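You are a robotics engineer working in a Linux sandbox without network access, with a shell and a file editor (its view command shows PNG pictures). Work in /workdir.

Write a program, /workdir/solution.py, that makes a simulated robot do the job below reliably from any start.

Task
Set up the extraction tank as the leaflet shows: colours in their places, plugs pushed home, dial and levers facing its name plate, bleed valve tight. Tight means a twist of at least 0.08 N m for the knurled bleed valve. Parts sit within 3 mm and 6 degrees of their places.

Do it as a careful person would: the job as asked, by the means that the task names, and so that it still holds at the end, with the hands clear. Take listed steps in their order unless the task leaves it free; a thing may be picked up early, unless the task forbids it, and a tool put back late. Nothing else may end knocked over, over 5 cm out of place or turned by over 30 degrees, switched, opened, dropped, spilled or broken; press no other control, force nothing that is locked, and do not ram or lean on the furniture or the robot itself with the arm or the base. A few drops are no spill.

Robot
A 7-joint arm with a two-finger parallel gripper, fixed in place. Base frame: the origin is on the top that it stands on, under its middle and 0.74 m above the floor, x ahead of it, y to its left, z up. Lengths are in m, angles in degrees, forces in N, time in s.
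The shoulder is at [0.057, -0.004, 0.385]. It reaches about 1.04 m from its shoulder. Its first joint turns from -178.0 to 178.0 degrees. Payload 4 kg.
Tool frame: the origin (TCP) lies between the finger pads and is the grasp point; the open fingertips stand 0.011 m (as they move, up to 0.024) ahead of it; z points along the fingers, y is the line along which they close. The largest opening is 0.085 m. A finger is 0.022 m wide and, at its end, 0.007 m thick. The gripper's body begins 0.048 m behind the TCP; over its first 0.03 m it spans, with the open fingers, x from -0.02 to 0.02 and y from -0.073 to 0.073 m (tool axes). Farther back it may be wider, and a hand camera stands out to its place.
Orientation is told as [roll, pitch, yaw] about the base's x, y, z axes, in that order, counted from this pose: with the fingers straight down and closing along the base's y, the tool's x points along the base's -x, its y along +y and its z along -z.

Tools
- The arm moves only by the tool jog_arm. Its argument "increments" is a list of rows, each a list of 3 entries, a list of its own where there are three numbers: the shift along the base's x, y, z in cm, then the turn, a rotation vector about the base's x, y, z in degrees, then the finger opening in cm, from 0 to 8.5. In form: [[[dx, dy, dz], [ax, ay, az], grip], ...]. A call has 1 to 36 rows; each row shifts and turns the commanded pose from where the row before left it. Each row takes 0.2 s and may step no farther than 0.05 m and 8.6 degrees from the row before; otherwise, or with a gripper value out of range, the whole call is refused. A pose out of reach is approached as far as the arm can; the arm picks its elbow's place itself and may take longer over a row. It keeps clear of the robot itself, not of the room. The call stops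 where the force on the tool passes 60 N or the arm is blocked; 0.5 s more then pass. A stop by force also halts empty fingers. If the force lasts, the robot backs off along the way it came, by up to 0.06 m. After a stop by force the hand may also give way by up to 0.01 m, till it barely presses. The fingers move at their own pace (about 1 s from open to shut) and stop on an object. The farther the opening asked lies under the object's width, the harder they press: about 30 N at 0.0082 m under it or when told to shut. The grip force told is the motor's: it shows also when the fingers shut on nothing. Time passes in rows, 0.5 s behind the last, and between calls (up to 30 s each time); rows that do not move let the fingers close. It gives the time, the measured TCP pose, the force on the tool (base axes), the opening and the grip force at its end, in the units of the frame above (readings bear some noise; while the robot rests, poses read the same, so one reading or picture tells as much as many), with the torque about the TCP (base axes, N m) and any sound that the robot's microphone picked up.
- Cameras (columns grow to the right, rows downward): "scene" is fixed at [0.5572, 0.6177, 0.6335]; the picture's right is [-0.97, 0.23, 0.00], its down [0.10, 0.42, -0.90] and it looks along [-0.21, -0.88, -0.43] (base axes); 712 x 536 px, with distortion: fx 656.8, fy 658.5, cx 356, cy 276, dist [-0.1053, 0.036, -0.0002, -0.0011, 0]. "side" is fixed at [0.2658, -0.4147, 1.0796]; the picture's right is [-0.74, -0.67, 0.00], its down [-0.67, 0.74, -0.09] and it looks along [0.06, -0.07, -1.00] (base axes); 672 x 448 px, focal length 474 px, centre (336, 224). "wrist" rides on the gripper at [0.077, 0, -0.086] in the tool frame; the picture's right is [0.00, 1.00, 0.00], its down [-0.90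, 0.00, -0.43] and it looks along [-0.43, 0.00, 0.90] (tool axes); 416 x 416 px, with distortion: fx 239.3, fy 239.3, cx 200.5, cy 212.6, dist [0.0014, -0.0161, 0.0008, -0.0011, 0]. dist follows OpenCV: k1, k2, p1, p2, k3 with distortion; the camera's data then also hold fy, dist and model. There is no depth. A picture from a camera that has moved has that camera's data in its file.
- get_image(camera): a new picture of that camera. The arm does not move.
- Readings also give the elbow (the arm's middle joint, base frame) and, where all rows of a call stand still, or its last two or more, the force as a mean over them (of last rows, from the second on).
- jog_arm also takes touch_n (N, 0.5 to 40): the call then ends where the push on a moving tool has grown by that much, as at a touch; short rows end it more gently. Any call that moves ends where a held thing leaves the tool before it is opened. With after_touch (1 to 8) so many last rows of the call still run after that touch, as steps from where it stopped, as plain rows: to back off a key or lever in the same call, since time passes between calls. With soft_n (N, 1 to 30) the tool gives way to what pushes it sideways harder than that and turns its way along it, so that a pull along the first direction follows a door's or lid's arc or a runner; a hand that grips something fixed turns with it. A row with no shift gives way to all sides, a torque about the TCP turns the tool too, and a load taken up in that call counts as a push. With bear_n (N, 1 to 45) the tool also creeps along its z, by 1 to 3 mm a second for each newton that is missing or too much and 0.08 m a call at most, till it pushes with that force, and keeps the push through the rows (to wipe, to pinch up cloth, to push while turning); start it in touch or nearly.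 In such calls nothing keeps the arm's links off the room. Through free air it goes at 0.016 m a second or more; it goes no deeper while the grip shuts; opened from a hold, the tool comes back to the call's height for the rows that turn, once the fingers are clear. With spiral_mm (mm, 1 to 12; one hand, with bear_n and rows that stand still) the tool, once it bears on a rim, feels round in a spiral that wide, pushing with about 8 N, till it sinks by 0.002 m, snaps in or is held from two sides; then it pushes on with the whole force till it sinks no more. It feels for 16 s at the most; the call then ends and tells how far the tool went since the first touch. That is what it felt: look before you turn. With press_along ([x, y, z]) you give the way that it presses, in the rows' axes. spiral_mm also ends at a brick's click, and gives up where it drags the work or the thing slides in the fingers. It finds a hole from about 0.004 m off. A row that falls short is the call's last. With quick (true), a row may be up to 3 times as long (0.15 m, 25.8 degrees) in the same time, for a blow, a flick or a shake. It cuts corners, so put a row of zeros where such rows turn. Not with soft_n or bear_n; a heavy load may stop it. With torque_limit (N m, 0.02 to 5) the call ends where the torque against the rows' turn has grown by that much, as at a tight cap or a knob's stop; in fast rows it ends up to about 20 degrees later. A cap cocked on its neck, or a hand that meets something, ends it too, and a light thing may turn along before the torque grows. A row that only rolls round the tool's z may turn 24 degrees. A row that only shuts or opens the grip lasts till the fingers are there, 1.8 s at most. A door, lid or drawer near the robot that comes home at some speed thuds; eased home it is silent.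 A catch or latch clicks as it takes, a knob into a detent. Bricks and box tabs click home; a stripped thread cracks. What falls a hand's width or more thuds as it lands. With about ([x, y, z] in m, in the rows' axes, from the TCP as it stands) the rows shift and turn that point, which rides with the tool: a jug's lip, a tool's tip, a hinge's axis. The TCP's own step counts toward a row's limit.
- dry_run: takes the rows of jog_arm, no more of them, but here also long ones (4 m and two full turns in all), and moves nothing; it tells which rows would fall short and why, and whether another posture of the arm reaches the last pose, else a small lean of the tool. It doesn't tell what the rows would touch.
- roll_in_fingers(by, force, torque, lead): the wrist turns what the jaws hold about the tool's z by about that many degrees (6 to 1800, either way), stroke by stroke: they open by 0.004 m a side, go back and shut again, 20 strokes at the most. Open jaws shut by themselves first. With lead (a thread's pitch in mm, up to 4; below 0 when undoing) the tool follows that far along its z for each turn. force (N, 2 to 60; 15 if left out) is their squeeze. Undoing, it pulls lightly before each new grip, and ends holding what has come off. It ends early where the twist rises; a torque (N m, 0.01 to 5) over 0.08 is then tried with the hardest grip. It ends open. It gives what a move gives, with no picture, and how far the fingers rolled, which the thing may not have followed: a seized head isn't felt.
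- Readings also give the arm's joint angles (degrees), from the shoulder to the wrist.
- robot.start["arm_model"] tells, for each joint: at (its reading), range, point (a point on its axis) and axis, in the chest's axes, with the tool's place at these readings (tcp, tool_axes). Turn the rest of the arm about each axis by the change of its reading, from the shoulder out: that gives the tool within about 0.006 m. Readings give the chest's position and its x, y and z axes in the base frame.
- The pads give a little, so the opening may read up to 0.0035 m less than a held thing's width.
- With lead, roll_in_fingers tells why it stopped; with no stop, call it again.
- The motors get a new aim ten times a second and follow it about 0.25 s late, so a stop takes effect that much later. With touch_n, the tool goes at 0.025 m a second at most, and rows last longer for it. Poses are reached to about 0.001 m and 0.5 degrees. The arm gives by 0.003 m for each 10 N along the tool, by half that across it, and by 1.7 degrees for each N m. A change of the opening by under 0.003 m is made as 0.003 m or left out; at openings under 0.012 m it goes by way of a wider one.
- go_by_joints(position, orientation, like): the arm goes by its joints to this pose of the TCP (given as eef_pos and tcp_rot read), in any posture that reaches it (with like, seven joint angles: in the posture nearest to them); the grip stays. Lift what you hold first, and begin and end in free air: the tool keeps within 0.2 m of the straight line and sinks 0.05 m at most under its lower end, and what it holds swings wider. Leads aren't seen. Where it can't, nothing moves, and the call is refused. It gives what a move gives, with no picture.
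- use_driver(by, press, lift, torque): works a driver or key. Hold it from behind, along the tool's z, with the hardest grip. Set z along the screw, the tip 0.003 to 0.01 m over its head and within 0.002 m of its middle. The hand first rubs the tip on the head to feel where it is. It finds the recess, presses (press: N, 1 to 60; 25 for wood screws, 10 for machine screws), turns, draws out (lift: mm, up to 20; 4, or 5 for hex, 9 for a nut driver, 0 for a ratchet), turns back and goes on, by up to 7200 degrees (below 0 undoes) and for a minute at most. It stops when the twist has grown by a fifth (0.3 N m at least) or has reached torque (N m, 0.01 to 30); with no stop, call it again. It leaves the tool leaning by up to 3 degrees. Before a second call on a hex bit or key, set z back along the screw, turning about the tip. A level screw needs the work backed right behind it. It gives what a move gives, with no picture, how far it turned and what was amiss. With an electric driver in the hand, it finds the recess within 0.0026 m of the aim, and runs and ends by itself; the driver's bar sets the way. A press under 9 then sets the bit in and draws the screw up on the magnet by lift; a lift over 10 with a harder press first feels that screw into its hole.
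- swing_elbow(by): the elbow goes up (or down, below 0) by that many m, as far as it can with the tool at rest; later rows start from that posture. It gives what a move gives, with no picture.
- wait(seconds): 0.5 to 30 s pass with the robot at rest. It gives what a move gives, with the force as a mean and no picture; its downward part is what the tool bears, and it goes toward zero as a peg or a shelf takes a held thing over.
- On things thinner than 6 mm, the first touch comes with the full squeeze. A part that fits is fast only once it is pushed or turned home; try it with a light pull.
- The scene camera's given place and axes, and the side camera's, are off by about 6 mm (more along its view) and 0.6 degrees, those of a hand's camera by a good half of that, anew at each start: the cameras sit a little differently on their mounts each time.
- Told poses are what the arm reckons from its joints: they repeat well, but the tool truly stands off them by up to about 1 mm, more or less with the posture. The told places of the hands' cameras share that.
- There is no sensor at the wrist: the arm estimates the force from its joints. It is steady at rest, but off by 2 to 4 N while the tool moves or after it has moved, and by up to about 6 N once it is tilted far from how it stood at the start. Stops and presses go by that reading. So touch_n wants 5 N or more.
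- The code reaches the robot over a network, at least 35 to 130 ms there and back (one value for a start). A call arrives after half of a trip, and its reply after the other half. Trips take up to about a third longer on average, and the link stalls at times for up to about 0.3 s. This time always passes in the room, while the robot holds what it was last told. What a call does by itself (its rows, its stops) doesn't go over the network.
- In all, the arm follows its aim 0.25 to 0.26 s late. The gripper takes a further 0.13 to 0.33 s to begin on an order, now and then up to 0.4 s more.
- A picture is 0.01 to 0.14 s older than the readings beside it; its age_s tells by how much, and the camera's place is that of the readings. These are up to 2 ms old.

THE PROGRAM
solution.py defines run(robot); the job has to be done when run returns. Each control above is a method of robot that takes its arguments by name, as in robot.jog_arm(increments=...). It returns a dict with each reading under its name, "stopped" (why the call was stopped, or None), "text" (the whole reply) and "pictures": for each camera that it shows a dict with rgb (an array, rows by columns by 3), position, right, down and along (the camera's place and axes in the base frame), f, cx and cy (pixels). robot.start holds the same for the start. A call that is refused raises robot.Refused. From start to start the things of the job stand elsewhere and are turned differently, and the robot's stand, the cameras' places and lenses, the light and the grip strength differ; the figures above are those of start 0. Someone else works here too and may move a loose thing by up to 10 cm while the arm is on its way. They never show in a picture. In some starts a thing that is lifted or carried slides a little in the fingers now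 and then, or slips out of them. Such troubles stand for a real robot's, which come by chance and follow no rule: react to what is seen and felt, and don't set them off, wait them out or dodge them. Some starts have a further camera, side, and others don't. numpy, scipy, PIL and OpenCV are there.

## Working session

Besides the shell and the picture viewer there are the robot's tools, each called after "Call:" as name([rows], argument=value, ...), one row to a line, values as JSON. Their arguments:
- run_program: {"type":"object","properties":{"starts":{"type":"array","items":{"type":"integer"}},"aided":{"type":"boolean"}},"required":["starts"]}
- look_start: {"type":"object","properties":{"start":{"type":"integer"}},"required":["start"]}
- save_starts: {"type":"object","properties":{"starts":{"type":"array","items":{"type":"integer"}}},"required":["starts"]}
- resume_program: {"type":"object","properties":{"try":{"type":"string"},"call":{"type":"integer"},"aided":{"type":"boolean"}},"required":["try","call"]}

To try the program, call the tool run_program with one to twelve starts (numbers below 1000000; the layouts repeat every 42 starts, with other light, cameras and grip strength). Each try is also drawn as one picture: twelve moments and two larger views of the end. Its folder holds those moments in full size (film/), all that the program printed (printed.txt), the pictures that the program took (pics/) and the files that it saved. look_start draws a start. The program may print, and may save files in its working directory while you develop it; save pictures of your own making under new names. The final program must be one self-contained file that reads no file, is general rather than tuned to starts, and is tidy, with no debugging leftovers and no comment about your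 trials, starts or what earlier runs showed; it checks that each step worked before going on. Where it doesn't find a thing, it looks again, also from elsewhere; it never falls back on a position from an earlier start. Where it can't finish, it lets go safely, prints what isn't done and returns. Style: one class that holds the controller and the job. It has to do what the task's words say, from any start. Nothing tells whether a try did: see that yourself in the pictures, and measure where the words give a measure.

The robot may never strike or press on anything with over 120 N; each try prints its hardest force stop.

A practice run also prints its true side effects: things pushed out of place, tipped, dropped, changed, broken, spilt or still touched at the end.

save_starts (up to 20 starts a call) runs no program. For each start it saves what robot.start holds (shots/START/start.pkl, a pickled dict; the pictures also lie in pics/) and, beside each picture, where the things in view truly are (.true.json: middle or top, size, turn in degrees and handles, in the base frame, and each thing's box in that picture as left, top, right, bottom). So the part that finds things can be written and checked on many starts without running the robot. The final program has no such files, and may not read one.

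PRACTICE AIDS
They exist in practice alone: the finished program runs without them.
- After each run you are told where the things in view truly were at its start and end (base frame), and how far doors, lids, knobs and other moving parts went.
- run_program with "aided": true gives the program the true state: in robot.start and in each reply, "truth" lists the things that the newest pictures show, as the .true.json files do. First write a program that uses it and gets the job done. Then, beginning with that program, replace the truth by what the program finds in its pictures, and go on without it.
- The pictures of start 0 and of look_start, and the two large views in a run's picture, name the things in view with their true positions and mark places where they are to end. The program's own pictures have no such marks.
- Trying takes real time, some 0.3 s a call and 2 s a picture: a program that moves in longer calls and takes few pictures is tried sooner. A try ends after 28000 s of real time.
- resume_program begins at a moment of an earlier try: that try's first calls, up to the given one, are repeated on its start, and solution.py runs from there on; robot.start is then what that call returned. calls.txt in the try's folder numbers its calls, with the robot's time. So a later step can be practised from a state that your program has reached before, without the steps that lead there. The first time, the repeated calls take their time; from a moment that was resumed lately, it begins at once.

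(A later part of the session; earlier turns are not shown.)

```bash
cd /workdir; cat src/d_motion.py; cat src/c_parts.py
```

```text
# ---------------------------------------------------------------- the job

class Stuck(Exception):
    """The job can't go on."""


class Slipped(Exception):
    """The held part has left the fingers."""


class TankJob:
    """The arm's controller and the job that it does."""

    def __init__(self, robot):
        self.robot = robot
        self.arm = measure_arm(robot.start)
        self.chance = np.random.default_rng(0)
        self.mount, self.camera_offsets, self.cast = CAMERA, [], np.zeros(2, np.float32)
        self.top = None
        self.things = {"stand": make_thing(STAND, frame(), "stand")}
        self.assembly = []
        self.held = None
        self.dead_ends = []
        self.close_views = []
        self.set_aside, self.laid = [], False
        self.opening = WIDE
        self.aim = None
        self.note(robot.start)

    # ------------------------------------------------------------ moving

    def note(self, reply):
        self.reply, self.joints, self.width = reply, np.array(reply["joint angles"]), reply["width"]
        self.tool = frame(Rotation.from_euler("xyz", reply["tcp_rot"], degrees=True).as_matrix() @ DOWN,
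                          reply["eef_pos"])
        self.force = reply["wrist_force"][2]
        if self.aim is None or reply["stopped"] or self.force < 6 and np.any(np.greater(gap(self.aim, self.tool), (2 * MM, 1.2))):
            self.aim = self.tool
        if self.held:
            self.held.T = self.tool @ self.held.in_hand
            self.held.fast |= "snap" in reply["text"].partition("heard")[2]
            if "left the tool" in (reply["stopped"] or "") or self.width < self.opening + 2 * MM:
                raise Slipped
        return reply

    def line(self, T, step=0.02, **options):
        """Moves the tool straight to a pose."""
        shift, twist = T[:3, 3] - self.aim[:3, 3], rotvec(T[:3, :3] @ self.aim[:3, :3].T)
        n = int(np.clip(np.ceil(max(np.linalg.norm(shift) / step, np.linalg.norm(twist) / 7)), 1, 36))
        self.aim = T
        row = [list(shift / n * 100), list(twist / n), self.opening * 100]
        return self.note(self.robot.jog_arm(increments=[row] * n, **options))

    def set_opening(self, opening):
        opening = float(np.clip(opening, 0, WIDE))
        if opening != self.opening:
            self.opening = opening
            self.line(self.aim)

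    def besides(self, thing):
        return [other for other in self.things.values() if other is not thing and other is not self.held]

    def obstacles(self):
        return self.besides(None)

    def load_balls(self):
        """Balls in the tool's frame that cover the hand and what it holds."""
        balls = hand_balls(round(self.width, 3))
        if self.held:
            balls = np.r_[balls, placed(body_balls(self.held.body), self.held.in_hand[None])[0]]
        return balls

    def load_room(self, poses):
        return clearance(placed(self.load_balls(), poses), self.obstacles())

    def arm_room(self, joints):
        return clearance(arm_balls(self.arm, joints), self.obstacles())

    def good_postures(self, T):
        """Joint angles that reach a pose with room for the links, and the cost of each."""
        swings = np.array([0, -12, 12, -25, 25, -40, 40, -55, 55])
        found = postures(self.arm, T, swings)
        spare = np.minimum(found - self.arm.range[:, 0], self.arm.range[:, 1] - found)
        spare[:, 3] += 6
        cost = (0.6 * np.tile(np.abs(swings), 2) + 0.1 * np.abs(found[:, 4]) + 2 * np.maximum(22 - spare.min(1), 0)
                + 2 * np.maximum(18 - np.abs(found[:, 5]), 0) + 60 * (found[:, 5] < 0))
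        good = (spare.min(1) > 7) & in_reach(self.arm, T)
        if good.any():
            good[good] = self.arm_room(found[good]) > 0.024
        return found[good], cost[good]

    def strain(self, T):
        """The cost of the arm's posture as it comes down to a pose."""
        if any(np.all(np.less(gap(T, other), (0.015, 20))) for other in self.dead_ends):
            return 999
        return 0.12 * max(self.good_postures(shifted(T, rise * EZ))[1].min(initial=9999) for rise in (0, 0.05))

    def over(self, T):
        """The lowest pose straight over the given one at which the hand and its load are in free air."""
        poses = shifted(T, np.arange(0, 0.2, 0.006)[:, None] * EZ)
        rise = np.minimum(self.load_room(poses), FREE).argmax()
        return pulled_in(self.arm, poses[rise]) if rise else T

    def rooms(self, path):
        """The least room that the links and the hand have in many postures, and that between the two."""
        return np.array([self.arm_room(path).min(), self.load_room(forward(self.arm, path)[2]).min(),
                         own_room(self.arm, path, self.load_balls()[::10]).min()])

    def leg_is_clear(self, start, end, margins):
        """Whether the links and the hand keep their margins on the way between two postures."""
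        sweep = np.linalg.norm(np.diff(arm_balls(self.arm, np.linspace(start, end, 5)), axis=0), axis=-1).sum(0).max()
        return np.all(self.rooms(np.linspace(start, end, int(sweep / 0.012 + np.abs(end - start)[4:].max() / 3) + 3)) > margins)

    def raised(self, joints, lift):
        T = shifted(forward(self.arm, joints[None])[2][0], lift * EZ)
        found = postures(self.arm, pulled_in(self.arm, T), np.arange(-60, 61, 5))
        return found[np.abs(found - joints).sum(1).argmin()]

    def route(self, end):
        """Joint angles to pass on the way to the given ones, or None; a load keeps near the straight line."""
        both = np.array([self.joints, end])
        halfway = forward(self.arm, both)[2][:, :3, 3].mean(0)
        margins, ways = np.minimum(self.rooms(both), FREE) - 4 * MM, [[]]
        for lift in (0.04, 0.08, 0.14, 0.22, 0.32):
            a, b = (self.raised(q, lift) for q in both)
            m = steered(self.arm, both.mean(0), halfway + lift * EZ)
            ways += [[m], [a], [b], [a, b]]
        for way in ways:
            if np.all(np.abs(np.reshape(way, (-1, 7)) - self.arm.range.mean(1)) < np.ptp(self.arm.range, axis=1) / 2 - 2):
                stops = [q for leg in zip([self.joints, *way], [*way, end])
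                         for q in straight_legs(self.arm, *leg, 0.06 if self.held else 0.15)]
                if all(self.leg_is_clear(*leg, margins) for leg in zip([self.joints, *stops], stops)):
                    return stops
        return None

    def swing_leg(self, T, joints):
        """Goes by the joints to a pose; where the robot won't, the tool is led along the same way."""
        angles = Rotation.from_matrix(T[:3, :3] @ DOWN).as_euler("xyz", degrees=True)
        try:
            reply = self.robot.go_by_joints(position=list(T[:3, 3]), orientation=list(angles), like=list(joints))
            self.aim = T
            self.note(reply)
        except self.robot.Refused:
            path = np.linspace(self.joints, joints, int(np.abs(joints - self.joints).max() / 12) + 2)
            all(not self.line(pose)["stopped"] for pose in [*forward(self.arm, path)[2][1:-1], T])
        if not self.reply["stopped"] and 5 * MM < gap(self.tool, T)[0] < 0.04:
            self.line(T)
        return not self.reply["stopped"] and gap(self.tool, T)[0] < 0.02

    def swing_to(self, T):
        """Takes the tool to a pose in free air; tells whether it got there."""
        ends, costs = self.good_postures(T)
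        routes = (self.route(end) for end in ends[np.argsort(costs + 0.15 * np.abs(ends - self.joints).max(1))[:4]])
        stops = next(filter(None, routes), None)
        return bool(stops) and all(map(self.swing_leg, [*forward(self.arm, np.array(stops))[2][:-1], T], stops))

    def travel(self, T):
        """Takes the tool straight up into free air, across and straight down to a pose; tells whether it got there."""
        start, end = self.over(self.aim), self.over(T)
        if start is not self.aim:
            self.line(start)
        return self.swing_to(end) and (end is T or not self.line(T)["stopped"])

    def aloft(self, T):
        """The pose, raised till the hand and its load are well above the whole assembly."""
        top = max(carry(member.T, member.body.corners)[:, 2].max() for member in self.assembly)
        balls = placed(self.load_balls(), T[None])[0]
        return pulled_in(self.arm, shifted(T, max(top + FREE + MM - np.min(balls[:, 2] - balls[:, 3]), 0) * EZ))



# ---------------------------------------------------------------- the robot's and the job's shapes (mm)

def attitudes(*groups):
    """Rotations in which a body may rest, from groups of (yaw step, tip angle, rolls)."""
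    return np.concatenate([
        (turn(EZ, np.arange(0, 360, step))[:, None] @ turn(EX, tip) @ turn(EZ, np.array(rolls))).reshape(-1, 3, 3)
        for step, tip, rolls in groups])


def halo(x, y, colour="table"):
    """Patches of the ground's colour round a body."""
    return [(p, EZ * x * y / 15, colour) for a, b in rim_lines(x, y, 0) for p in stations(a, b, 25)]


def hold(width, contacts, closing=None, cost=0, flat=False, firm=True):
    """A way to grip: the points midway between the pads, and the closing line (None: any across z).

    A flat hold is for a part that lies down; a firm one is fit for pushing a plug home.
    """
    return SimpleNamespace(width=width * MM, contacts=np.array(contacts, float) * MM, closing=closing, cost=cost,
                           flat=flat, firm=firm and not flat)


def bar(width, length, z0, z1):
    return hold(width, field(np.arange(-length, length + 1, 4), 0, np.arange(z0, z1, 1.5)), EY)


def shank(width, z0, z1):
    return hold(width, stations((0, 0, z0), (0, 0, z1), 1))


def lengthwise(length, radius):
    return hold(length, field(*[np.linspace(-0.7, 0.7, 5) * radius] * 2, length / 2), EZ, 10)


def small(**details):
    return shape(**{"slack": np.array([5, 5, 5, 15, 15, 15]), "round": True, "small": True,
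                    "twofold": False, "shy": (), **details})


def large(**details):
    return shape(**{"slack": np.array([20, 20, 0.01, 0.01, 0.01, 10]), "round": False, "small": False,
                    "twofold": False, "shy": (), "rests": attitudes((20, 0, [0])), "pitch": 4, **details})


def tumbled(body):
    """A large body as it is searched for after a fall: at any height, and tipped."""
    rests = attitudes((20, 0, [0]), *[(30, tip, [0, 90, 180, 270]) for tip in (20, 45)])
    return SimpleNamespace(**{**vars(body), "rests": rests, "heights": np.arange(20, 115, 15),
                              "slack": np.array([12, 12, 12, 12, 12, 12])})


def tube(colour):
    return small(
        rods=[post(9, 0, 50, "grey"), post(9.02, 30, 48.2, colour)], holes=[(0, 0, 2, 50, 8)],
        mark=(colour, [0, 0, 39], 7), heights=np.arange(9, 50, 7), foot=9 * MM, berths=[9], berth_depth=18,
        rests=attitudes((360, 0, [0]), (20, 90, [0]), (45, 60, [0]), (45, 105, [0])),
        holds=[shank(18, 3, 50), lengthwise(50, 9)])


def cartridge(colour):
    return small(
        rods=[post(2.85, 0, 9, "white"), post(9.25, 12, 69.8, "white"), post(9.3, 42.8, 64.8, colour),
              post(11.1, 69.8, 71)], holes=[(0, 0, 35, 71, 8)],
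        mark=(colour, [0, 0, 54], 7), heights=np.arange(10, 75, 7), foot=3 * MM, berths=[9.3], berth_depth=18,
        rests=attitudes((360, 0, [0]), (60, 15, [0]), (20, 88, [0]), (30, 70, [0]), (30, 106, [0])),
        holds=[shank(18.6, 13, 68), lengthwise(71, 2)])


def leaflet():
    """The sheet, in a frame that leans back with it, and the room behind it."""
    lean = turn(EX, 63.3)
    return large(
        lines=[line for edges in ((-210, 210, 0, 297), (77, 195, 14, 85)) for line in box_lines((*edges, 0, 0))[:4]],
        glass=[(-212, 212, 0, 299, -150, 0.5)], rests=attitudes((20, 63.3, [0])),
        patches=[((x, y, 0), 1000 * EZ, "grey") for x in (-195, -70, 65, 203) for y in (7, 40, 90, 180)]
        + [((x, y, 0), 1000 * EZ, "teal") for x in (85, 110, 136, 160, 187) for y in (22, 72)]
        + [([x, -15, 0] @ lean, 1000 * EZ @ lean, "table") for x in np.linspace(-200, 200, 15)],
        mark=("teal", [136, 50, 0], 20), heights=[45])


ROW = (-46, 0, 46)
COLOURS = ("red", "yellow", "blue")
STOPCOCK = small(
    rods=[post(2.8, 0, 9, "white"), post(7.45, 9, 35, "white"), ((0, -6, 20.3), (0, -11.4, 20.3), 3.3, None)],
    boxes=[(-1.6, 1.6, -19, -11.4, 12, 29.8, "orange")], holes=[(0, 0, 26, 35, 3)], round=False,
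    mark=("orange", [0, -15, 21], 5), heights=np.arange(3, 40, 5), foot=3 * MM, berths=[3, 4.5], berth_depth=11,
    rests=attitudes((30, 0, [0]), (24, 90, [-75, 75, -130, 130])),
    holds=[shank(14.9, 9, 35), hold(26.4, stations((0, -5.8, 12), (0, -5.8, 30), 1), EY, 10, firm=False), lengthwise(35, 2)]
    + [hold(26, stations((s * 2.4, -6.6, 12), (s * 2.4, -6.6, 30), 0.5), turn(EZ, -s * 18) @ EY, -4, flat=True) for s in (-1, 1)])
GAUGE = small(
    rods=[post(3.7, 0, 10.3), post(6.7, 10.3, 18.3), post(3.8, 18.3, 26),
          ((0, -9.8, 46), (0, 9.8, 46), 20.7, "black"), ((0, -10, 46), (0, -9.8, 46), 19.5, "white")],
    patches=[(r * n + z * EZ, 40 * (n - EZ), "yellow") for r, z in ((3.7, 6), (6.7, 14))
             for n in turn(EZ, np.arange(0, 360, 45)) @ EX], shy=("white", "yellow"),
    mark=("black", [0, 0, 46], 12), heights=[11, 20, 30, 45, 55], foot=4.5 * MM, berths=[4.5], berth_depth=11, round=False,
    rests=attitudes((30, 0, [0]), (30, 88, [0, 180]), (45, 40, [0, 180]), (30, 100, [-90, 90])),
    holds=[hold(19.8, field(np.arange(-12, 13, 4), 0, np.arange(32, 64, 2)), EY)]
    + [hold(41.4, stations((0, -9, 46), (0, 9, 46), 1), turn(EY, roll) @ EX, 6 + abs(roll) / 4) for roll in (0, -25, 25, -50, 50)])
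VALVE = small(
    rods=[post(4.5, 0, 16), post(12.6, 16, 29, "yellow")],
    mark=("yellow", [0, 0, 23], 8), heights=[6, 13, 22, 32], foot=4.8 * MM, berths=[4.5], berth_depth=11,
    rests=attitudes((360, 0, [0]), (360, 180, [0]), (30, 70, [0]), (30, 90, [0])), holds=[shank(25.4, 16, 29)])
TANK = large(
    boxes=[(-88, 88, -50, 50, 0, 9.5, "grey")], lines=rim_lines(88, 50, 72) + rim_lines(80, 42, 72),
    glass=[(-88, 88, y, y + 8, 9, 72) for y in (-50, 42)] + [(x, x + 8, -50, 50, 9, 72) for x in (-88, 80)],
    patches=halo(98, 60), mark=("grey", [0, 0, 9], 20), heights=[9], twofold=True)
RACK = large(
    boxes=[(-79, 79, -41, 41, 0, 3.5, "white"), (-66, 66, -16, 16, 3.5, 30, "white")],
    holes=[(x, 0, 4, 30, 9.8) for x in ROW], mark=("white", [0, 0, 15], 14), heights=[21],
    patches=halo(89, 51, "tinted") + [((x, 0, 30.1), 100 * EZ, "black") for x in ROW],
    slack=np.array([20, 20, 4, 2, 2, 10]), twofold=True, holds=[bar(32, 40, 5, 30)])
LID = large(
    boxes=[(-88, 88, -50, 50, 8, 16, "teal"), (-62, 62, -13, 13, 16, 30, "teal")], glass=[(-79, 79, -41, 41, 0, 8)],
    rods=[post(9.7, 16, 30, "yellow", x, 33) for x in (-66, 66)], mark=("teal", [0, 0, 20], 20), heights=[26],
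    holes=[(x, 0, 21, 30, 3.4) for x in ROW] + [(-66, 33, 19, 30, 5.3), (66, 33, 19, 30, 5.6)],
    slack=np.array([20, 20, 4, 2, 2, 10]), holds=[bar(26, 32, 17, 30)])
BOARD = large(
    boxes=[(-85, 85, -120, 120, 0, 6, "grey"), (-72, 72, -105, 50, 6, 20, "grey"), (-72, 72, 64, 106, 6, 24, "grey")],
    holes=[(x, y, 11, 20, 3.5) for x in (-50, 0, 50) for y in (28, -25)]
    + [(x, 85, 6, 24, 10) for x in (-50, 0, 50)] + [(x, -85, 9, 20, 5) for x in (-40, 40)],
    patches=halo(95, 130), mark=("grey", [0, 0, 15], 25), heights=[15])
STAND = large(boxes=[(-200, 143, -118, 235, 0, 118, "grey")], pitch=200,
              rods=[post(60, 0, 290), post(30, 0, 1200, x=-50, y=175)])
FINGERS = large(
    lines=[(np.multiply(a, [1, s, 1]), np.multiply(b, [1, s, 1])) for s in (-1, 1) for a, b in (
        ((-10, 42.47, 6), (-10, 42.47, -22)), ((-7, 42.82, 10), (7, 42.82, 10)), ((10.5, 44, 7.68), (10.5, 49, 7.68)),
        ((11, 44.49, 6), (11, 44.49, -23)), ((11, 49.54, 7), (11, 49.54, -23)), ((11, 45, -26.5), (11, 49, -26.5)))],
    patches=[((0, 0, 0), EZ, "grey")], pitch=1)
WALL = large(boxes=[(-1500, 1500, 220, 1000, 0, 2000, "grey")], pitch=1000)
UNSEEN = large(boxes=[(-1500, 1500, -1500, 1500, 0, 270, "grey")], pitch=1000)
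LARGE_THINGS = {"leaflet": leaflet(), "board": BOARD, "tank": TANK, "lid": LID, "rack": RACK}
SMALL_THINGS = {**{f"{c} cartridge": cartridge(c) for c in COLOURS}, "gauge": GAUGE, "valve": VALVE,
                **{f"{c} tube": tube(c) for c in COLOURS}, **{f"stopcock {k}": STOPCOCK for k in (1, 2, 3)}}
BODIES = {**LARGE_THINGS, **SMALL_THINGS}
```

```bash
cd /workdir; cat src/c_plan.py; cat dev/rep.py; cat dev/cut.sh dev/pecks.sh
```

```text
# ---------------------------------------------------------------- choosing grips

WIDE = 0.085
FREE = 0.024          # round the hand while it travels
GAP = 4 * MM          # between a pad and a part while the fingers go round it
SNUG = [0.1, 0.2, 0.2, 0.2, 0.1, 0.2]     # slack of a part's pose in the fingers
PECKS = np.concatenate([radius * turn(EZ, np.arange(0, 360, step)) @ EX
                        for radius, step in ((0, 360), (1.9 * MM, 60), (3.7 * MM, 36))])


@lru_cache(None)
def finger_planes(width):
    """The faces (blocks, 6, 4) of the finger on the tool's +y side."""
    planes = [np.unique(ConvexHull(block).equations.round(7), axis=0) for block in hand_blocks(width)[1:10:2]]
    return np.array([np.resize(p, (6, 4)) for p in planes], np.float32)


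def hand_room(poses, width, things):
    """How near the hand comes to the things at each of many poses; it may come nearer to the table."""
    width = round(width, 3)
    balls = placed(hand_balls(width), poses).astype(np.float32)
    room = np.minimum(clearance(balls, things, False), clearance(balls, []) + GAP)
    edges = [carry(t.T, t.body.points[::2 if t.body.small else 1]) for t in things
             if np.linalg.norm(poses[:, :3, 3] - middle_of(t), axis=1).min() < t.body.size + 0.06]
    if edges:
        local = carry(inverse(poses).astype(np.float32), np.concatenate(edges).astype(np.float32))
        local[..., 1] = np.abs(local[..., 1])
        near = np.all(np.abs(local - [0, width / 2 + 0.015, -0.02]) < [0.022, 0.028, 0.052], -1)
        planes = finger_planes(width)
        depth = np.einsum("nk,bfk->nbf", local[near], planes[..., :3]) + planes[..., 3]
        np.minimum.at(room, np.nonzero(near)[0], depth.max(2).min(1))
    return room


def above_table(poses, width):
    """The tool poses, raised as far as it takes to keep the fingertips off the table."""
    lowest = carry(poses, hand_blocks(width)[:4].reshape(-1, 3))[..., 2].min(-1)
    return shifted(poses, np.maximum(-lowest, 0)[..., None] * EZ)


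def grips(thing, hold):
    """Tool poses in a thing's frame that take it by a hold as it lies, and how poor each grip is."""
    down = -thing.T[2, :3]
    if hold.closing is not None:
        lines = np.array([hold.closing, -hold.closing])
    else:
        lines = turn(EZ, np.arange(0, 360, 15)) @ (EX if stands(thing) else unit(np.cross(EZ, down)))
    lines = lines[np.abs(lines @ down) < (0.55 if stands(thing) else 0.25 if hold.flat else 0.35)]
    if hold.flat:
        lines = unit(lines - np.outer(lines @ down, down))[:2 * (abs(down[2]) < 0.15)]
    if not len(lines):
        return np.zeros((0, 4, 4)), np.zeros(0)
    plumb = -EZ if stands(thing) else down
    ahead = plumb - (lines @ plumb)[:, None] * lines
    tilts = np.arange(-60, 61, 15 if thing.body.small else 5)
    R = (axes(ahead, np.cross(lines, ahead))[:, None] @ turn(EY, tilts)).reshape(-1, 1, 1, 3, 3)
    tip, centre = finger_reach(hold.width), hold.contacts.mean(0)
    anchors = hold.contacts[spread_out(hold.contacts, -np.linalg.norm(hold.contacts - centre, axis=1),
                                       (3.5 if thing.body.small else 7.5) * MM, 24)]
    depths = np.array([-1, 2, 4, 7, 11, 16] if thing.body.small else [1, 3, 5, 7]) * MM
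    offsets = field(np.array([0, -7, 7] if hold.closing is EZ else [0]) * MM, 0, tip - depths)
    poses = frame(R, anchors[:, None] - (R @ offsets[..., None])[..., 0]).reshape(-1, 4, 4)
    poses = inverse(thing.T) @ above_table(thing.T @ poses, hold.width)
    keys = np.c_[poses[:, :3, 3] / (2 * MM), poses[:, :3, 1:3].reshape(-1, 6) * 50]
    poses = poses[np.unique(keys.round(), axis=0, return_index=True)[1]]
    local = carry(inverse(poses).astype(np.float32), hold.contacts.astype(np.float32))
    inside = np.minimum(np.minimum(0.011 - np.abs(local[..., 0]), tip - local[..., 2]), local[..., 2] - tip + 0.03)
    share = (inside > 0.5 * MM) / np.maximum((inside > 0.5 * MM).sum(1, keepdims=True), 1)
    pinch = share @ hold.contacts
    length = np.sqrt(12 * np.maximum(share @ np.sum(hold.contacts ** 2, 1) - np.sum(pinch ** 2, 1), 0))
    local = carry(inverse(poses).astype(np.float32), thing.body.points[::8].astype(np.float32))
    buried = np.max((tip - local[..., 2]) * (np.abs(local[..., 0]) < 0.014), 1)
    costs = (hold.cost + 1.2 * np.maximum(17 - length / MM, 0) + 2 * np.maximum(5.5 - inside.max(1) / MM, 0)
             + (0.06 if thing.body.small else 0.25) * np.linalg.norm(pinch - thing.body.middle, axis=1) / MM
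             + 0.4 * np.maximum(buried / MM - 24, 0)
             + 0.3 * np.abs(between(poses[:, :3, 1], down) - 90) * (not stands(thing)))
    sure = (length > min(3.5 * MM, np.ptp(hold.contacts, axis=0).max())) & (inside.max(1) > 3.2 * MM)
    return poses[sure], costs[sure]


def tightness(room):
    """The cost of little room for the hand; without room it is past all others."""
    return np.where(room > 0.4 * MM, 4 * np.maximum(GAP - 0.2 * MM - room, 0) / MM + np.maximum(8 - room / MM, 0) / 4, 999)


def awkwardness(arm, poses, weight):
    """The cost of leaning the tool; out of reach it is past all others."""
    tilt = between(poses[..., :3, 2], -EZ)
    return np.where(in_reach(arm, poses) & (tilt < 77), weight * tilt + 0.3 * np.maximum(tilt - 48, 0), 999)


def make_site(base, frames, depth=0.0, sinks=0.0, costs=0.0, push=False, screwed=False):
    """Where a thing may go: poses in the frame of a base (or the robot's), each so deep in a hole.

    A thing that has found the hole sinks below its rim by more than sinks under a light touch.
    """
    frames = np.reshape(frames, (-1, 4, 4))
    return SimpleNamespace(base=base, frames=frames, depth=depth, sinks=sinks, costs=np.zeros(len(frames)) + costs,
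                           push=push, screwed=screwed)


def goals_of(site):
    return site.frames if site.base is None else site.base.T @ site.frames


def all_round(frames, step=15):
    return (np.reshape(frames, (-1, 1, 4, 4)) @ frame(turn(EZ, np.arange(0, 360, step)))).reshape(-1, 4, 4)


def room_to_take(thing, picks, width, others):
    """The least room that the hand has as it comes down round a thing to each of many poses."""
    opening = width + 2 * GAP
    room = hand_room(picks, opening, [thing, *others])
    for rise, opening, things in ((0, width + MM, [thing]), (0.015, opening, others), (0.035, opening, others)):
        ok = room > 0
        if ok.any():
            found = hand_room(shifted(picks[ok], rise * EZ), opening, things)
            room[ok] = np.minimum(room[ok], found if rise else np.sign(found))
    return room


def promising(totals, worst, test):
    """Pairs of a grip and a goal with their costs, sampled so as to avoid grips and goals that test badly."""
    totals, doubts, found = totals.copy(), np.random.default_rng(0).uniform(0, 3, totals.shape), []
    for _ in range(5):
        first = np.argsort(totals + doubts, axis=None)[:50]
        i, j = np.unravel_index(first[totals.flat[first] < worst], totals.shape)
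        if len(i):
            costs = test(i, j)
            found += zip(totals[i, j] + costs, i, j)
            totals[i, j] = 999
            for row in np.unique(i):
                doubts[row] += min(costs[i == row].min(), 10) / 2
            for column in np.unique(j):
                doubts[:, column] += min(costs[j == column].min(), 10) / 4
    return sorted(found)


def best_move(arm, thing, site, others, worst, strain):
    """The best way to take a thing to a site with room for the hand, or None if all cost more than the worst.

    A thing that is held keeps its grip. strain gives the cost of the arm's posture at a tool pose.
    """
    goals, best, held = goals_of(site), None, thing.in_hand is not None
    for hold in [thing.hold] if held else thing.body.holds:
        poses, costs = (inverse(thing.in_hand)[None], np.zeros(1)) if held else grips(thing, hold)
        costs = costs + awkwardness(arm, thing.T @ poses, 0.05) + 30 * (site.push and not hold.firm)
        if site.screwed:
            costs[between(poses[:, :3, 2], -EZ) + np.linalg.norm(poses[:, :2, 3], axis=1) / MM > 1 + 4 * held] = 999
        keep = np.argsort(costs)[:min(np.sum(costs < worst), 300000 // len(goals))]
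        poses, picks = poses[keep], thing.T @ poses[keep]
        places = goals @ poses[:, None]
        turned = 3 - np.einsum("nmij,nij->nm", places[..., :3, :3], picks[:, :3, :3])
        pairs = costs[keep, None] + site.costs + awkwardness(arm, places, 0.15) + 0.7 * turned
        order, strains = np.argsort(pairs.min(1, initial=999))[:2400], {}
        for chunk in np.split(order, np.arange(40, len(order), 40)):
            chunk = chunk[pairs[chunk].min(1, initial=999) < worst - 3]
            if not len(chunk):
                break
            totals = pairs[chunk]
            if not held:
                totals += tightness(room_to_take(thing, picks[chunk], hold.width, others))[:, None]
            for cost, i, j in promising(totals, worst - 1, lambda i, j: tightness(
                    hand_room(places[chunk[i], j], hold.width + GAP, others))):
                i = chunk[i]
                if cost < worst - 1 and i not in strains:
                    strains[i] = 0 if held else strain(picks[i])
                if cost + strains.get(i, 999) < worst - 1:
                    cost += strains[i] + strain(places[i, j])
                    if cost < worst:
                        best = SimpleNamespace(thing=thing, hold=hold, grip=poses[i], site=site, goal=j, cost=cost)
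                        worst = cost
    return best


def best_shove(arm, thing, others, strain):
    """How to turn a bar that lies across the arm's way by one of its ends: the shut fingers' pose and their stroke."""
    hold, best, worst = thing.body.holds[0], None, 900
    holds = grips(thing, hold)[0]
    holds = holds[between(holds[:, :3, 2], -EZ) < 41]
    tilt, bearing, yaw = field(np.arange(0, 61, 10), [-20, 0, 20], [-20, 0, 20, 160, 180, 200]).T
    ahead = heading(thing.T[:3, 3] - arm.shoulder)
    R = turn(EZ, ahead + bearing) @ turn(EY, -tilt) @ turn(EZ, yaw) @ DOWN
    tips = carry(frame(R), hand_blocks(0)[:2].reshape(-1, 3))
    lowest = tips[np.arange(len(R)), tips[..., 2].argmin(1)]
    for end, side, angle in field([-1, 1], [-1, 1], [12, 25]):
        pivot = frame(p=[-end * 0.038, 0, 0])
        moved = thing.T @ pivot @ frame(turn(EZ, -end * side * angle)) @ inverse(pivot)
        stroke = -side * (0.088 * np.tan(np.radians(angle)) + 0.02) * thing.T[:3, 1]
        starts = frame(R, spot(thing.T, [end * 0.048, side * (hold.width / 2 + 0.02), 0.021]) - lowest)
        room = np.minimum(hand_room(starts, 0, [thing, *others]), hand_room(shifted(starts, stroke), 0, others))
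        costs = tightness(room) + np.maximum(awkwardness(arm, starts, 0.2), awkwardness(arm, shifted(starts, stroke), 0.2))
        costs += 500 * stretch(arm, moved @ holds).min() - 3000 * min(
            clearance(placed(body_balls(thing.body), moved[None]), others, False)[0], 0)
        for k in np.argsort(costs)[:6]:
            cost = costs[k] + strain(starts[k])
            if cost < worst:
                best, worst = (starts[k], stroke), cost
    return best
"""condensed report: rep.py RUNPREFIX [v]"""
import re,sys,glob,os
import numpy as np
def arr(s): return np.array(s.replace('-',' -').split(),float)
def ab(n): w=n.split(); return n[:5] if len(w)==1 else w[0][0]+w[1][:2]
for r in sorted(glob.glob('/workdir/runs/%s*'%sys.argv[1]),key=lambda r:int(r.split('start')[1])):
    L=open(r+'/log.txt').read().split('\n'); out=[]; pecks=[]; dest=None; n=0; clock=0; ev=[]; name=cur='survey'; moves=0
    def flush():
        global ev,moves
        odd=[e for e in ev if not e.startswith('>')]
        if odd or len(sys.argv)>2: out.append('  %s: %s'%(name,' '.join(ev)))
        ev=[]
    for l in L:
        m=re.match(r' +(\d+) (\d+)s (\w+)',l)
        if m:
            n,clock=int(m[1]),int(m[2])
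            if 'left the tool' in l or 'thud' in l: ev.append('%s@%d'%('THUD' if 'thud' in l else 'LEFT',n))
            if re.search('blocked|passe[sd]|crack',l): ev.append('STOP@%d'%n)
            if 'TOUCH' in l and re.search('touch=(10|20)',l): ev.append('bump@%d'%n)
        m=re.match(r'SNAP (\d+) install (.*) cpu',l)
        if m: flush(); name=ab(m[2])+'@'+m[1]; cur=m[2]
        m=re.match(r' choose (.*?) +(flat)? *-> (\w+) cost (\S+) w(\S+) pick(\d+) place(\d+)',l)
        if m: dest='>%s%s%s'%('' if m[1]==cur else ab(m[1])+':',m[3][:2],'' if float(m[4])<45 else '$%.0f'%float(m[4]))
        if l.startswith(' choose none'): dest='none'
        if l.startswith('  peck'): pecks.append(float(l.split()[1]))
        if l.startswith(' put'):
            ok='True' in l; ev.append((dest if ok and len(pecks)<2 else ('P' if ok else 'MISS')+dest+'@%d'%n)+('(%s)'%(' '.join('%.0f'%p for p in pecks) if len(pecks)<8 else '%dx %.0f..%.0f'%(len(pecks),min(pecks),max(pecks))))); pecks=[]
        if l.startswith(' take False'): ev.append('NOTAKE@%d'%n)
        if l.startswith(('  OFF',' HUNT',' DRAG',' shove','  LOOK F','  TRAVEL F','REFUSED')): ev.append(re.sub(' +','_',l.strip())[:(34 if 'DRAG' in l else 14)]+'@%d'%n)
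        m=re.match(r'  (load|grip) (\d+) (\S+)(?: slid \[(.*?)\] \[(.*?)\])? err \[(.*?)\] tilt (\d+)/(\d+)',l)
        if m:
            e=arr(m[6]); sl=m[4] and np.linalg.norm(arr(m[4]))+np.linalg.norm(arr(m[5]))>0.1
            if sl: ev.append('slid%.0f/%.0f(e%.0f)@%s'%(np.linalg.norm(arr(m[4])),np.linalg.norm(arr(m[5])),np.linalg.norm(e),m[2]))
            elif np.linalg.norm(e)>3.5 and m[1]=='load': ev.append('ERR%s@%s'%(e.round().astype(int).tolist(),m[2]))
        if l.startswith('FINAL'): flush(); out.append('  '+l[6:])
        if l.startswith('  File'): where=l.strip()[20:]
        if re.match(r'\w*(Error|Stuck|Slipped)',l): out.append('  '+where+' '+l.strip()[:110])
    flush()
    p=open(r+'/printed.txt').read().strip() if os.path.exists(r+'/printed.txt') else ''
    print(os.path.basename(r),'%d calls %ds'%(n,clock),p.split('Not fitted')[0][:80]); print('\n'.join(out[:40]))
#!/bin/bash
# cut.sh RUN PATTERN [after] [nth] : lines from the nth match on
awk -v p="$2" -v n=${3:-30} -v k=${4:-1} '$0~p{c++; if(c==k)s=1} s&&n>0{print; n--}' runs/$1/log.txt | sed 's/ M \[[^]]*\]//; s/mF: \[[^]]*\]//; s/jog_//; s/  */ /g; s/ cpu.*//' | grep -v "s \[0. 0. 0.\] p.*w85" | cut -c1-${5:-140}
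#!/bin/bash
# pecks.sh RUN PATTERN n
grep "install\|choose\|  grip\|load\|peck\|touch_up [lrt]\|goal\|touch=8\| put" runs/$1/log.txt | awk -v p="$2" '$0~p{s=1} s{print}' | awk '/touch=8/{match($0,/p \[[^]]*\]/); p=substr($0,RSTART+2,RLENGTH-2); next} /peck/{printf "%s %s; ",$2,p; next}{print}' | sed 's/  */ /g' | cut -c1-400 | head -${3:-14}
```

```bash
cd /workdir; python dev/rep.py 028 | cut -c1-330; dev/pecks.sh 028_start6 "install gauge" 40 | cut -c1-330
```

```text
028_start2 688 calls 1536s The extraction tank is set up.
  s1@308: >gr$48(0) >bo(-1) P>li@404(7 8 9 7)
  s2@410: >gr(-0) >bo$46(-1) P>li@509(8 8 8 9 6)
  s3@515: P>li@567(8 8 8 8 9 6)
  rra 1.0/0 rtu 1.6/0 ytu 1.4/0 btu 1.3/0 lli 1.4/0 gga 1.5/0 vva 1.7/0 s1 1.4/1 s2 1.4/1 s3 1.6/1 rca 1.0/0 yca 1.0/0 bca 1.6/0
028_start3 811 calls 1813s The extraction tank is set up.
  survey: HUNT_tank@1
  valve@332: LEFT@346 HUNT_valve@350 >yca:bo(-1) NOTAKE@387 >gr(-0) >bo(-2) >li(4)
  s1@485: slid3/2(e4)@504 >li(5)
  s3@559: >gr(-0) NOTAKE@584 >gr(-0) >bo(-2) P>li@688(8 9 8 8 7)
  rra 1.0/1 rtu 1.8/0 ytu 1.0/0 btu 0.5/0 lli 1.0/0 gga 1.0/0 vva 1.3/0 s1 0.8/0 s2 1.3/1 s3 2.0/1 rca 1.4/0 yca 1.0/0 bca 1.8/0
028_start4 739 calls 1591s The extraction tank is set up.
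  rack@25: HUNT_rack@37 shove_True@37 REFUSED_go_by_@56 >gr(-0) >ta(-0)
  valve@323: NOTAKE@318 >li(2)
  rra 1.0/0 rtu 1.1/0 ytu 1.4/0 btu 0.3/0 lli 1.4/0 gga 1.4/0 vva 1.2/0 s1 1.3/0 s2 0.7/0 s3 1.3/1 rca 0.8/0 yca 1.4/0 bca 1.3/0
028_start6 452 calls 961s Not done: can't make out the gauge. 
  gauge@239: slid6/9(e6)@259 ERR[-1, -4, -3]@265 ERR[-1, -4, -3]@290 ERR[-2, -4, -4]@331 MISS>bo@330(17x 4..4) ERR[-2, -4, -4]@340 ERR[-1, -4, -3]@345 ERR[-1, -4, -3]@370 P>bo@405(15x 3..4) HUNT_gauge@405 HUNT_gauge@405 HUNT_gauge@405
028_start9 737 calls 1682s The extraction tank is set up.
  rack@27: >gr(1) MISS>ta@66() >ta(1)
  lid@184: REFUSED_go_by_@198 >ta(0)
  s2@365: >gr(-0) P>li$52@436(8 9 10 7) DRAG_stopcock_2_[0._0._5.2]_[-0._0@436
  s3@460: >gr(-0) >bo(-1) P>li@553(8 9 10 8)
  yca@593: REFUSED_go_by_@607 MISS>li@613() >li(5)
  bca@645: REFUSED_go_by_@661 REFUSED_go_by_@665 REFUSED_go_by_@672 REFUSED_go_by_@684 >li(6)
  rra 1.0/0 rtu 1.9/0 ytu 1.0/0 btu 1.3/0 lli 1.4/0 gga 0.9/0 vva 0.9/0 s1 1.5/1 s2 1.6/-1 s3 1.4/1 rca 1.2/0 yca 1.0/0 bca 1.0/0
028_start10 679 calls 1433s The extraction tank is set up.
  lid@204: slid5/1(e1)@223 >ta(0)
  gauge@235: >gr(-0) P>li@298(12 12 3)
  s1@337: OFF_353_[_4.6_@352 LEFT@353 HUNT_stopcock_@357 >bo(-2) P>li@426(7 8 6)
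  rra 1.0/0 rtu 0.8/0 ytu 0.0/0 btu 1.2/0 lli 1.4/0 gga 0.2/0 vva 1.6/0 s1 1.4/1 s2 1.0/0 s3 1.3/0 rca 1.1/0 yca 1.0/0 bca 1.2/0
028_start11 791 calls 1754s The extraction tank is set up.
  lid@202: REFUSED_go_by_@216 REFUSED_go_by_@226 >ta(0)
  s1@319: >bca:gr(-0) >s2:gr$49(-0) >gr(0) >bo(-2) P>li@477(8 10 6)
  s2@481: >bo(-1) P>li@550(8 8 10 8)
  s3@555: >gr(-0) >bo(-2) P>li@644(8 10 6)
  bca@745: slid1/1(e1)@765 >li(5)
  rra 1.0/0 rtu 1.0/0 ytu 1.4/0 btu 1.5/0 lli 1.0/0 gga 1.5/0 vva 0.6/0 s1 1.4/0 s2 1.0/0 s3 0.7/0 rca 1.3/0 yca 1.0/0 bca 1.0/0
028_start12 817 calls 1738s The extraction tank is set up.
  gauge@267: slid2/2(e3)@287 >li(4)
  s2@419: >s3:gr(-0) >gr(-0) >bo(-2) P>li@550(8 9 10 6)
  s3@554: OFF_570_[-41.1@568 LEFT@570 HUNT_stopcock_@574 >gr(-0) >bo(-2) P>li@668(8 9 8)
  rra 1.0/1 rtu 1.5/0 ytu 1.0/0 btu 0.7/0 lli 1.0/0 gga 1.1/1 vva 1.3/0 s1 1.6/0 s2 1.0/1 s3 1.4/0 rca 1.7/0t3 yca 1.4/0 bca 1.6/0
028_start14 747 calls 1628s The extraction tank is set up.
  rack@28: HUNT_rack@41 shove_True@41 >ta(0)
  ytu@113: P>ra@149(23 24 -0)
  gauge@219: P>bo@267(7 7 7 7 7 -2) >li(1)
  s1@335: >gr(0) >bo(-2) P>li@426(8 8 6)
  s2@432: P>li@483(8 7 8 8 5)
  s3@489: >gr(-0) NOTAKE@522 >bo(-1) P>li@591(8 9 7)
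  rra 1.0/0 rtu 2.1/0 ytu 2.2/0 btu 1.6/0 lli 1.0/0 gga 1.4/0 vva 0.9/0 s1 0.9/0 s2 0.7/0 s3 0.6/0 rca 1.3/0 yca 1.0/0 bca 1.2/0
028_start15 685 calls 1438s The extraction tank is set up.
  rtu@57: slid2/0(e2)@77 >ra(-1)
  lid@182: HUNT_lid@195 shove_True@195 >ta(-0)
  gauge@231: slid2/1(e2)@250 P>li@265(12 3)
  valve@269: LEFT@281 HUNT_valve@285 >li(3)
  s2@358: >gr(-0) P>bo@421(5 5 -1) >li(6)
  rra 1.4/0 rtu 2.0/0 ytu 1.0/0 btu 1.6/0 lli 0.0/0 gga 0.5/0 vva 1.2/0 s1 1.2/-1 s2 0.7/-1 s3 1.1/0 rca 0.7/0 yca 1.0/0 bca 0.4/0
028_start16 629 calls 1347s The extraction tank is set up.
  s1@308: >gr(0) >bo(-2) P>li@402(8 9 8 8)
  bca@576: P>li@615(6 9 6)
  rra 2.0/1 rtu 2.1/0 ytu 2.0/0 btu 2.4/0 lli 1.0/0 gga 1.5/0 vva 1.6/0 s1 1.3/1 s2 1.2/0 s3 2.1/0 rca 1.1/0 yca 1.0/0 bca 1.1/0
028_start50 762 calls 1585s The extraction tank is set up.
  lid@183: OFF_198_[_-2._@197 >gr(-0) >ta(0)
  s1@331: >bo(-2) P>li@396(8 9 6)
  s2@401: >gr(-0) >bo(-2) P>li@493(8 8 8 6)
  s3@498: >bca:bo(-1) >gr$55(1) >bo(-2) P>li@639(8 8 6)
  rra 0.0/0 rtu 0.4/0 ytu 0.0/0 btu 1.1/0 lli 1.0/-1 gga 1.7/-4 vva 1.2/0 s1 1.3/0 s2 0.9/0 s3 1.3/-1 rca 1.8/0 yca 1.0/0 bca 0.6/0
SNAP 239 install gauge cpu 208
 choose gauge -> board cost 37.0 w41.4 pick46 place52 cam+ tip [ 0. 0.3 46.6]
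 grip 251 103 err [-1.3 0.9 0.7] tilt 96/93 yaw 27.1/27.0
 load 259 0.64 slid [0.2 0.6 5.5] [0.9 8.8 0.1] err [-0.7 -4.8 -2.7] tilt 9/4 yaw -4.2/-6.0
 goal [567.1 3. 79.9]
3.7 [567.6 2.8 83.6]; load 265 0.66 slid [0. 0. 0.] [0. 0. 0.] err [-1.3 -4.3 -2.9] tilt 0/5 yaw -4.6/-6.0
3.9 [569.5 2.9 83.8]; 4.2 [568.1 3.7 84.1]; 3.6 [566.6 4.4 83.5]; 3.6 [565.6 3.3 83.5]; 3.9 [565.6 1.3 83.8]; 3.7 [568.7 1.6 83.6]; load 290 0.69 slid [0. 0. 0.] [0. 0. 0.] err [-1.2 -4.2 -3.3] tilt 0/6 yaw -4.8/-6.0
4.0 [570.6 2.9 83.9]; 4.0 [570.3 5.5 83.9]; 3.9 [568. 6.9 83.8]; 3.9 [566.2 7. 83.8]; 4.0 [563.9 4.1 83.9]; 3.8 [563. 3.1 83.7]; 3.6 [564.4 0.2 83.5]; 3.5 [566.7 -0.3 83.4]; 3.6 [568.3 -0.2 83.5]; 4.0 [570.2 0.4 83.9]; load 331 0.66 slid [0. 0. 0.] [0. 0. 0.] err [-1.9 -4.4 -3.6] tilt 0/5 yaw -4.8/-6.0
 put False
 choose gauge -> board cost 9.1 w41.4 pick43 place43 cam+ tip [ 0.8 2. 50.5]
 load 340 0.68 slid [0. 0. 0.] [0. 0. 0.] err [-1.5 -4.3 -3.5] tilt 0/5 yaw -5.1/-6.0
 goal [567.4 2.3 79.9]
3.8 [568. 2.3 83.7]; load 345 0.64 slid [0. 0. 0.] [0. 0. 0.] err [-0.9 -4.4 -3.4] tilt 0/6 yaw -5.1/-6.0
3.9 [569.4 2.7 83.8]; 3.9 [568.8 3.5 83.8]; 3.8 [567.2 3.7 83.7]; 4.0 [565.9 2.1 83.9]; 3.5 [566.6 0.7 83.4]; 3.8 [567.8 1.2 83.7]; load 370 0.65 slid [0. 0. 0.] [0. 0. 0.] err [-0.9 -4.3 -2.9] tilt 0/6 yaw -4.9/-6.0
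3.9 [571.5 2.9 83.8]; 3.9 [570.7 4.5 83.8]; 3.9 [568.9 5.8 83.8]; 3.8 [566.6 5.6 83.7]; 3.9 [564.9 4.4 83.8]; 3.8 [564.1 1.8 83.7]; 3.7 [564.7 -0.4 83.6]; 3.4 [565.8 -1.2 83.3]; put True
 touch_up tank [-0.9 -0.6] sup 0.61 err [-0.7 -0.2 -0. ] tilt 0/0 yaw -94.2/-94.0
```

```bash
cd /workdir; cat dev/t25.py; cat dev/t24.py; cat dev/lib2.py; OMP_NUM_THREADS=1 python dev/t25.py 028_start6:251:259 028_start6:251:265
```

```text
exec(open('/workdir/dev/lib2.py').read())
rows=[]
for spec in sys.argv[1:]:
    run,*ns=spec.split(':'); ims=[]; g=None
    for n in map(int,ns):
        v=shot(run,n,maps=False); name=v.state['held']; t=v.things[name]
        if g is None:
            t.T=v.tool@t.in_hand; fit(t,[v],[],[0.1,0.2,0.2,0.2,0.1,0.2],(2,2),axes(t.T[:3,2],v.tool[:3,1])); g=imprint(t,v,[]); h=inverse(v.tool)@t.T
            c0=spot(inverse(v.tool),middle_of(t))
            ims.append(overlay(v,[t],spot(v.tool,c0),80,280,gamma=1))
        ims.append(label(overlay(v,[],spot(v.tool,c0),80,280,gamma=1),'%d'%n))
    ims.append(overlay(v,[make_thing(g,v.tool@h)],spot(v.tool,c0),80,280,gamma=1))
    rows.append(np.hstack(ims))
cv2.imwrite('viz/a.png',np.vstack(rows))
exec(open('/workdir/dev/lib2.py').read())
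TRUE={'board':'cartridge board','tank':'extraction tank','lid':'teal tank lid','rack':'white tube rack','gauge':'vacuum gauge','valve':'knurled bleed valve'}
def key(n):
    w=n.split(); return TRUE.get(n) or ('white stopcock' if w[0]=='stopcock' else w[0]+(' collection tube' if w[-1]=='tube' else ' sorbent cartridge'))
np.set_printoptions(precision=1)
def track(ghost,view,tool,expected,hung,small):
    thing=make_thing(ghost,tool@expected); basis=axes(middle_of(thing)-view.T[:3,3],tool[:3,1])
    def attempt(shift,twist):
        thing.T=tool@frame(turn(EY,twist),shift)@expected
        fit(thing,[view],[],[0.4,1,0.2,3,1,1],(4,3,2,2,1.5),basis)
        return support(thing,[view],[],RE)-5*np.linalg.norm(shift)-0.004*abs(twist),thing.T
    fit(thing,[view],[],[0.1,0.2,0.2,0.2,0.1,0.2],(2,2),basis); still=(support(thing,[view],[],RE),thing.T)
    downs=unit(np.array([hung,-tool[2,:3]])*[1,0,1])
    tr=[attempt(far*MM*d,tw) for d in downs[:1+(between(*downs)>15)] for far in (0,3,6,9,12,16) for tw in (0,-7,7,-15,15)]
    return still,max(tr,key=lambda t:t[0])
out=[]; RE=float(os.environ.get('RE',4))
for r in sorted(glob.glob('runs/01[1-46]*')+glob.glob('runs/0[2-9]*')):
    run=os.path.basename(r)
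    if sys.argv[1:] and run[:3] not in sys.argv[1:]: continue
    ref=None
    for n in calls(run):
        d=pickle.load(open('runs/%s/v/%04d.pkl'%(run,n),'rb')); st=d['state']; h=st['held']
        if not h or not d['truth']: ref=None; continue
        T=st['things'][h][0]; c=[q for q in d['truth'] if q['name']==key(h)]
        if not c: continue
        q=min(c,key=lambda q:np.linalg.norm(T[:3,3]-q['centre'])); p=spot(inverse(st['tool']),q['centre'])/MM
        v=shot(run,n,maps=False); t=v.things[h]
        if not t.body.small: continue
        v.free=np.ones_like(v.free)
        if ref is not None and n>ref[4]+14: continue
        if ref is None:
            t.T=v.tool@t.in_hand; fit(t,[v],[],[0.1,0.2,0.2,0.2,0.1,0.2],(2,2),axes(t.T[:3,2],v.tool[:3,1]))
            ref=(imprint(t,v,[]),inverse(v.tool)@t.T,p,-v.tool[2,:3],n); continue
        still,best=track(ref[0],v,v.tool,ref[1],ref[3],t.body.small)
        sl=lambda T:(spot(inverse(v.tool)@T,t.body.middle)-spot(ref[1],t.body.middle))/MM
        out.append((run,ref[4],n,h,len(ref[0].points),still[0],best[0],sl(best[1]),rotvec((inverse(v.tool)@best[1])[:3,:3]@ref[1][:3,:3].T),p-ref[2]))
pickle.dump(out,open('/tmp/t24.pkl','wb'))
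print(len(out))
for o in out:
    if np.linalg.norm(o[-1])>1.9 or o[6]/o[5]>1.15 or o[5]<0.45: print('%s %d %d %s n%d %.2f %.2f'%o[:7],*o[7:])
import pickle,sys,glob,os,time
exec(open('/workdir/dev/lib.py').read())
exec(''.join(open(f).read() for f in sorted(glob.glob('/workdir/src/[d-f]*.py'))))
def job(run,n):
    d=state(run,n); j=TankJob.__new__(TankJob); j.chance=np.random.default_rng(0); j.things=things_of(d); j.dead_ends=[]; j.set_aside=[]; j.close_views=[]
    for k in ('mount','camera_offsets','cast','top','opening','aim','arm','tool','width','joints'): setattr(j,k,d[k])
    for k,v in d['extra'].items(): setattr(j,k,v)
    j.assembly=[j.things[n] for n in d['assembly']]; j.held=d['held'] and j.things[d['held']]
    return j
def P(*p): return frame(p=np.array(p)*MM)
def desc(m,t):
    if m is None: return 'none'
    t=m.thing; a=t.T@m.grip; b=goals_of(m.site)[m.goal]@m.grip
    return t.name+' > %s cost %.1f w%.1f pick%.0f place%.0f cam%s tip %s'%(m.site.base.name if m.site.base else 'ground',m.cost,m.hold.width/MM,between(a[:3,2],-EZ),between(b[:3,2],-EZ),'+' if b[2,0]>0 else '-',(spot(m.grip,[0,0,finger_reach(m.hold.width)])/MM).round(1))
def job_at(run,n):
    d=pickle.load(open('/workdir/runs/%s/v/%04d.pkl'%(run,n),'rb'))['state']; last=state(run,snaps(run)[-1])
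    j=job(run,snaps(run)[-1]); j.things=things_of(d)
    for k in ('opening','aim','tool','width','joints'): setattr(j,k,d[k])
    j.assembly=[j.things[n] for n in d['assembly']]; j.held=d['held'] and j.things[d['held']]
    return j
```

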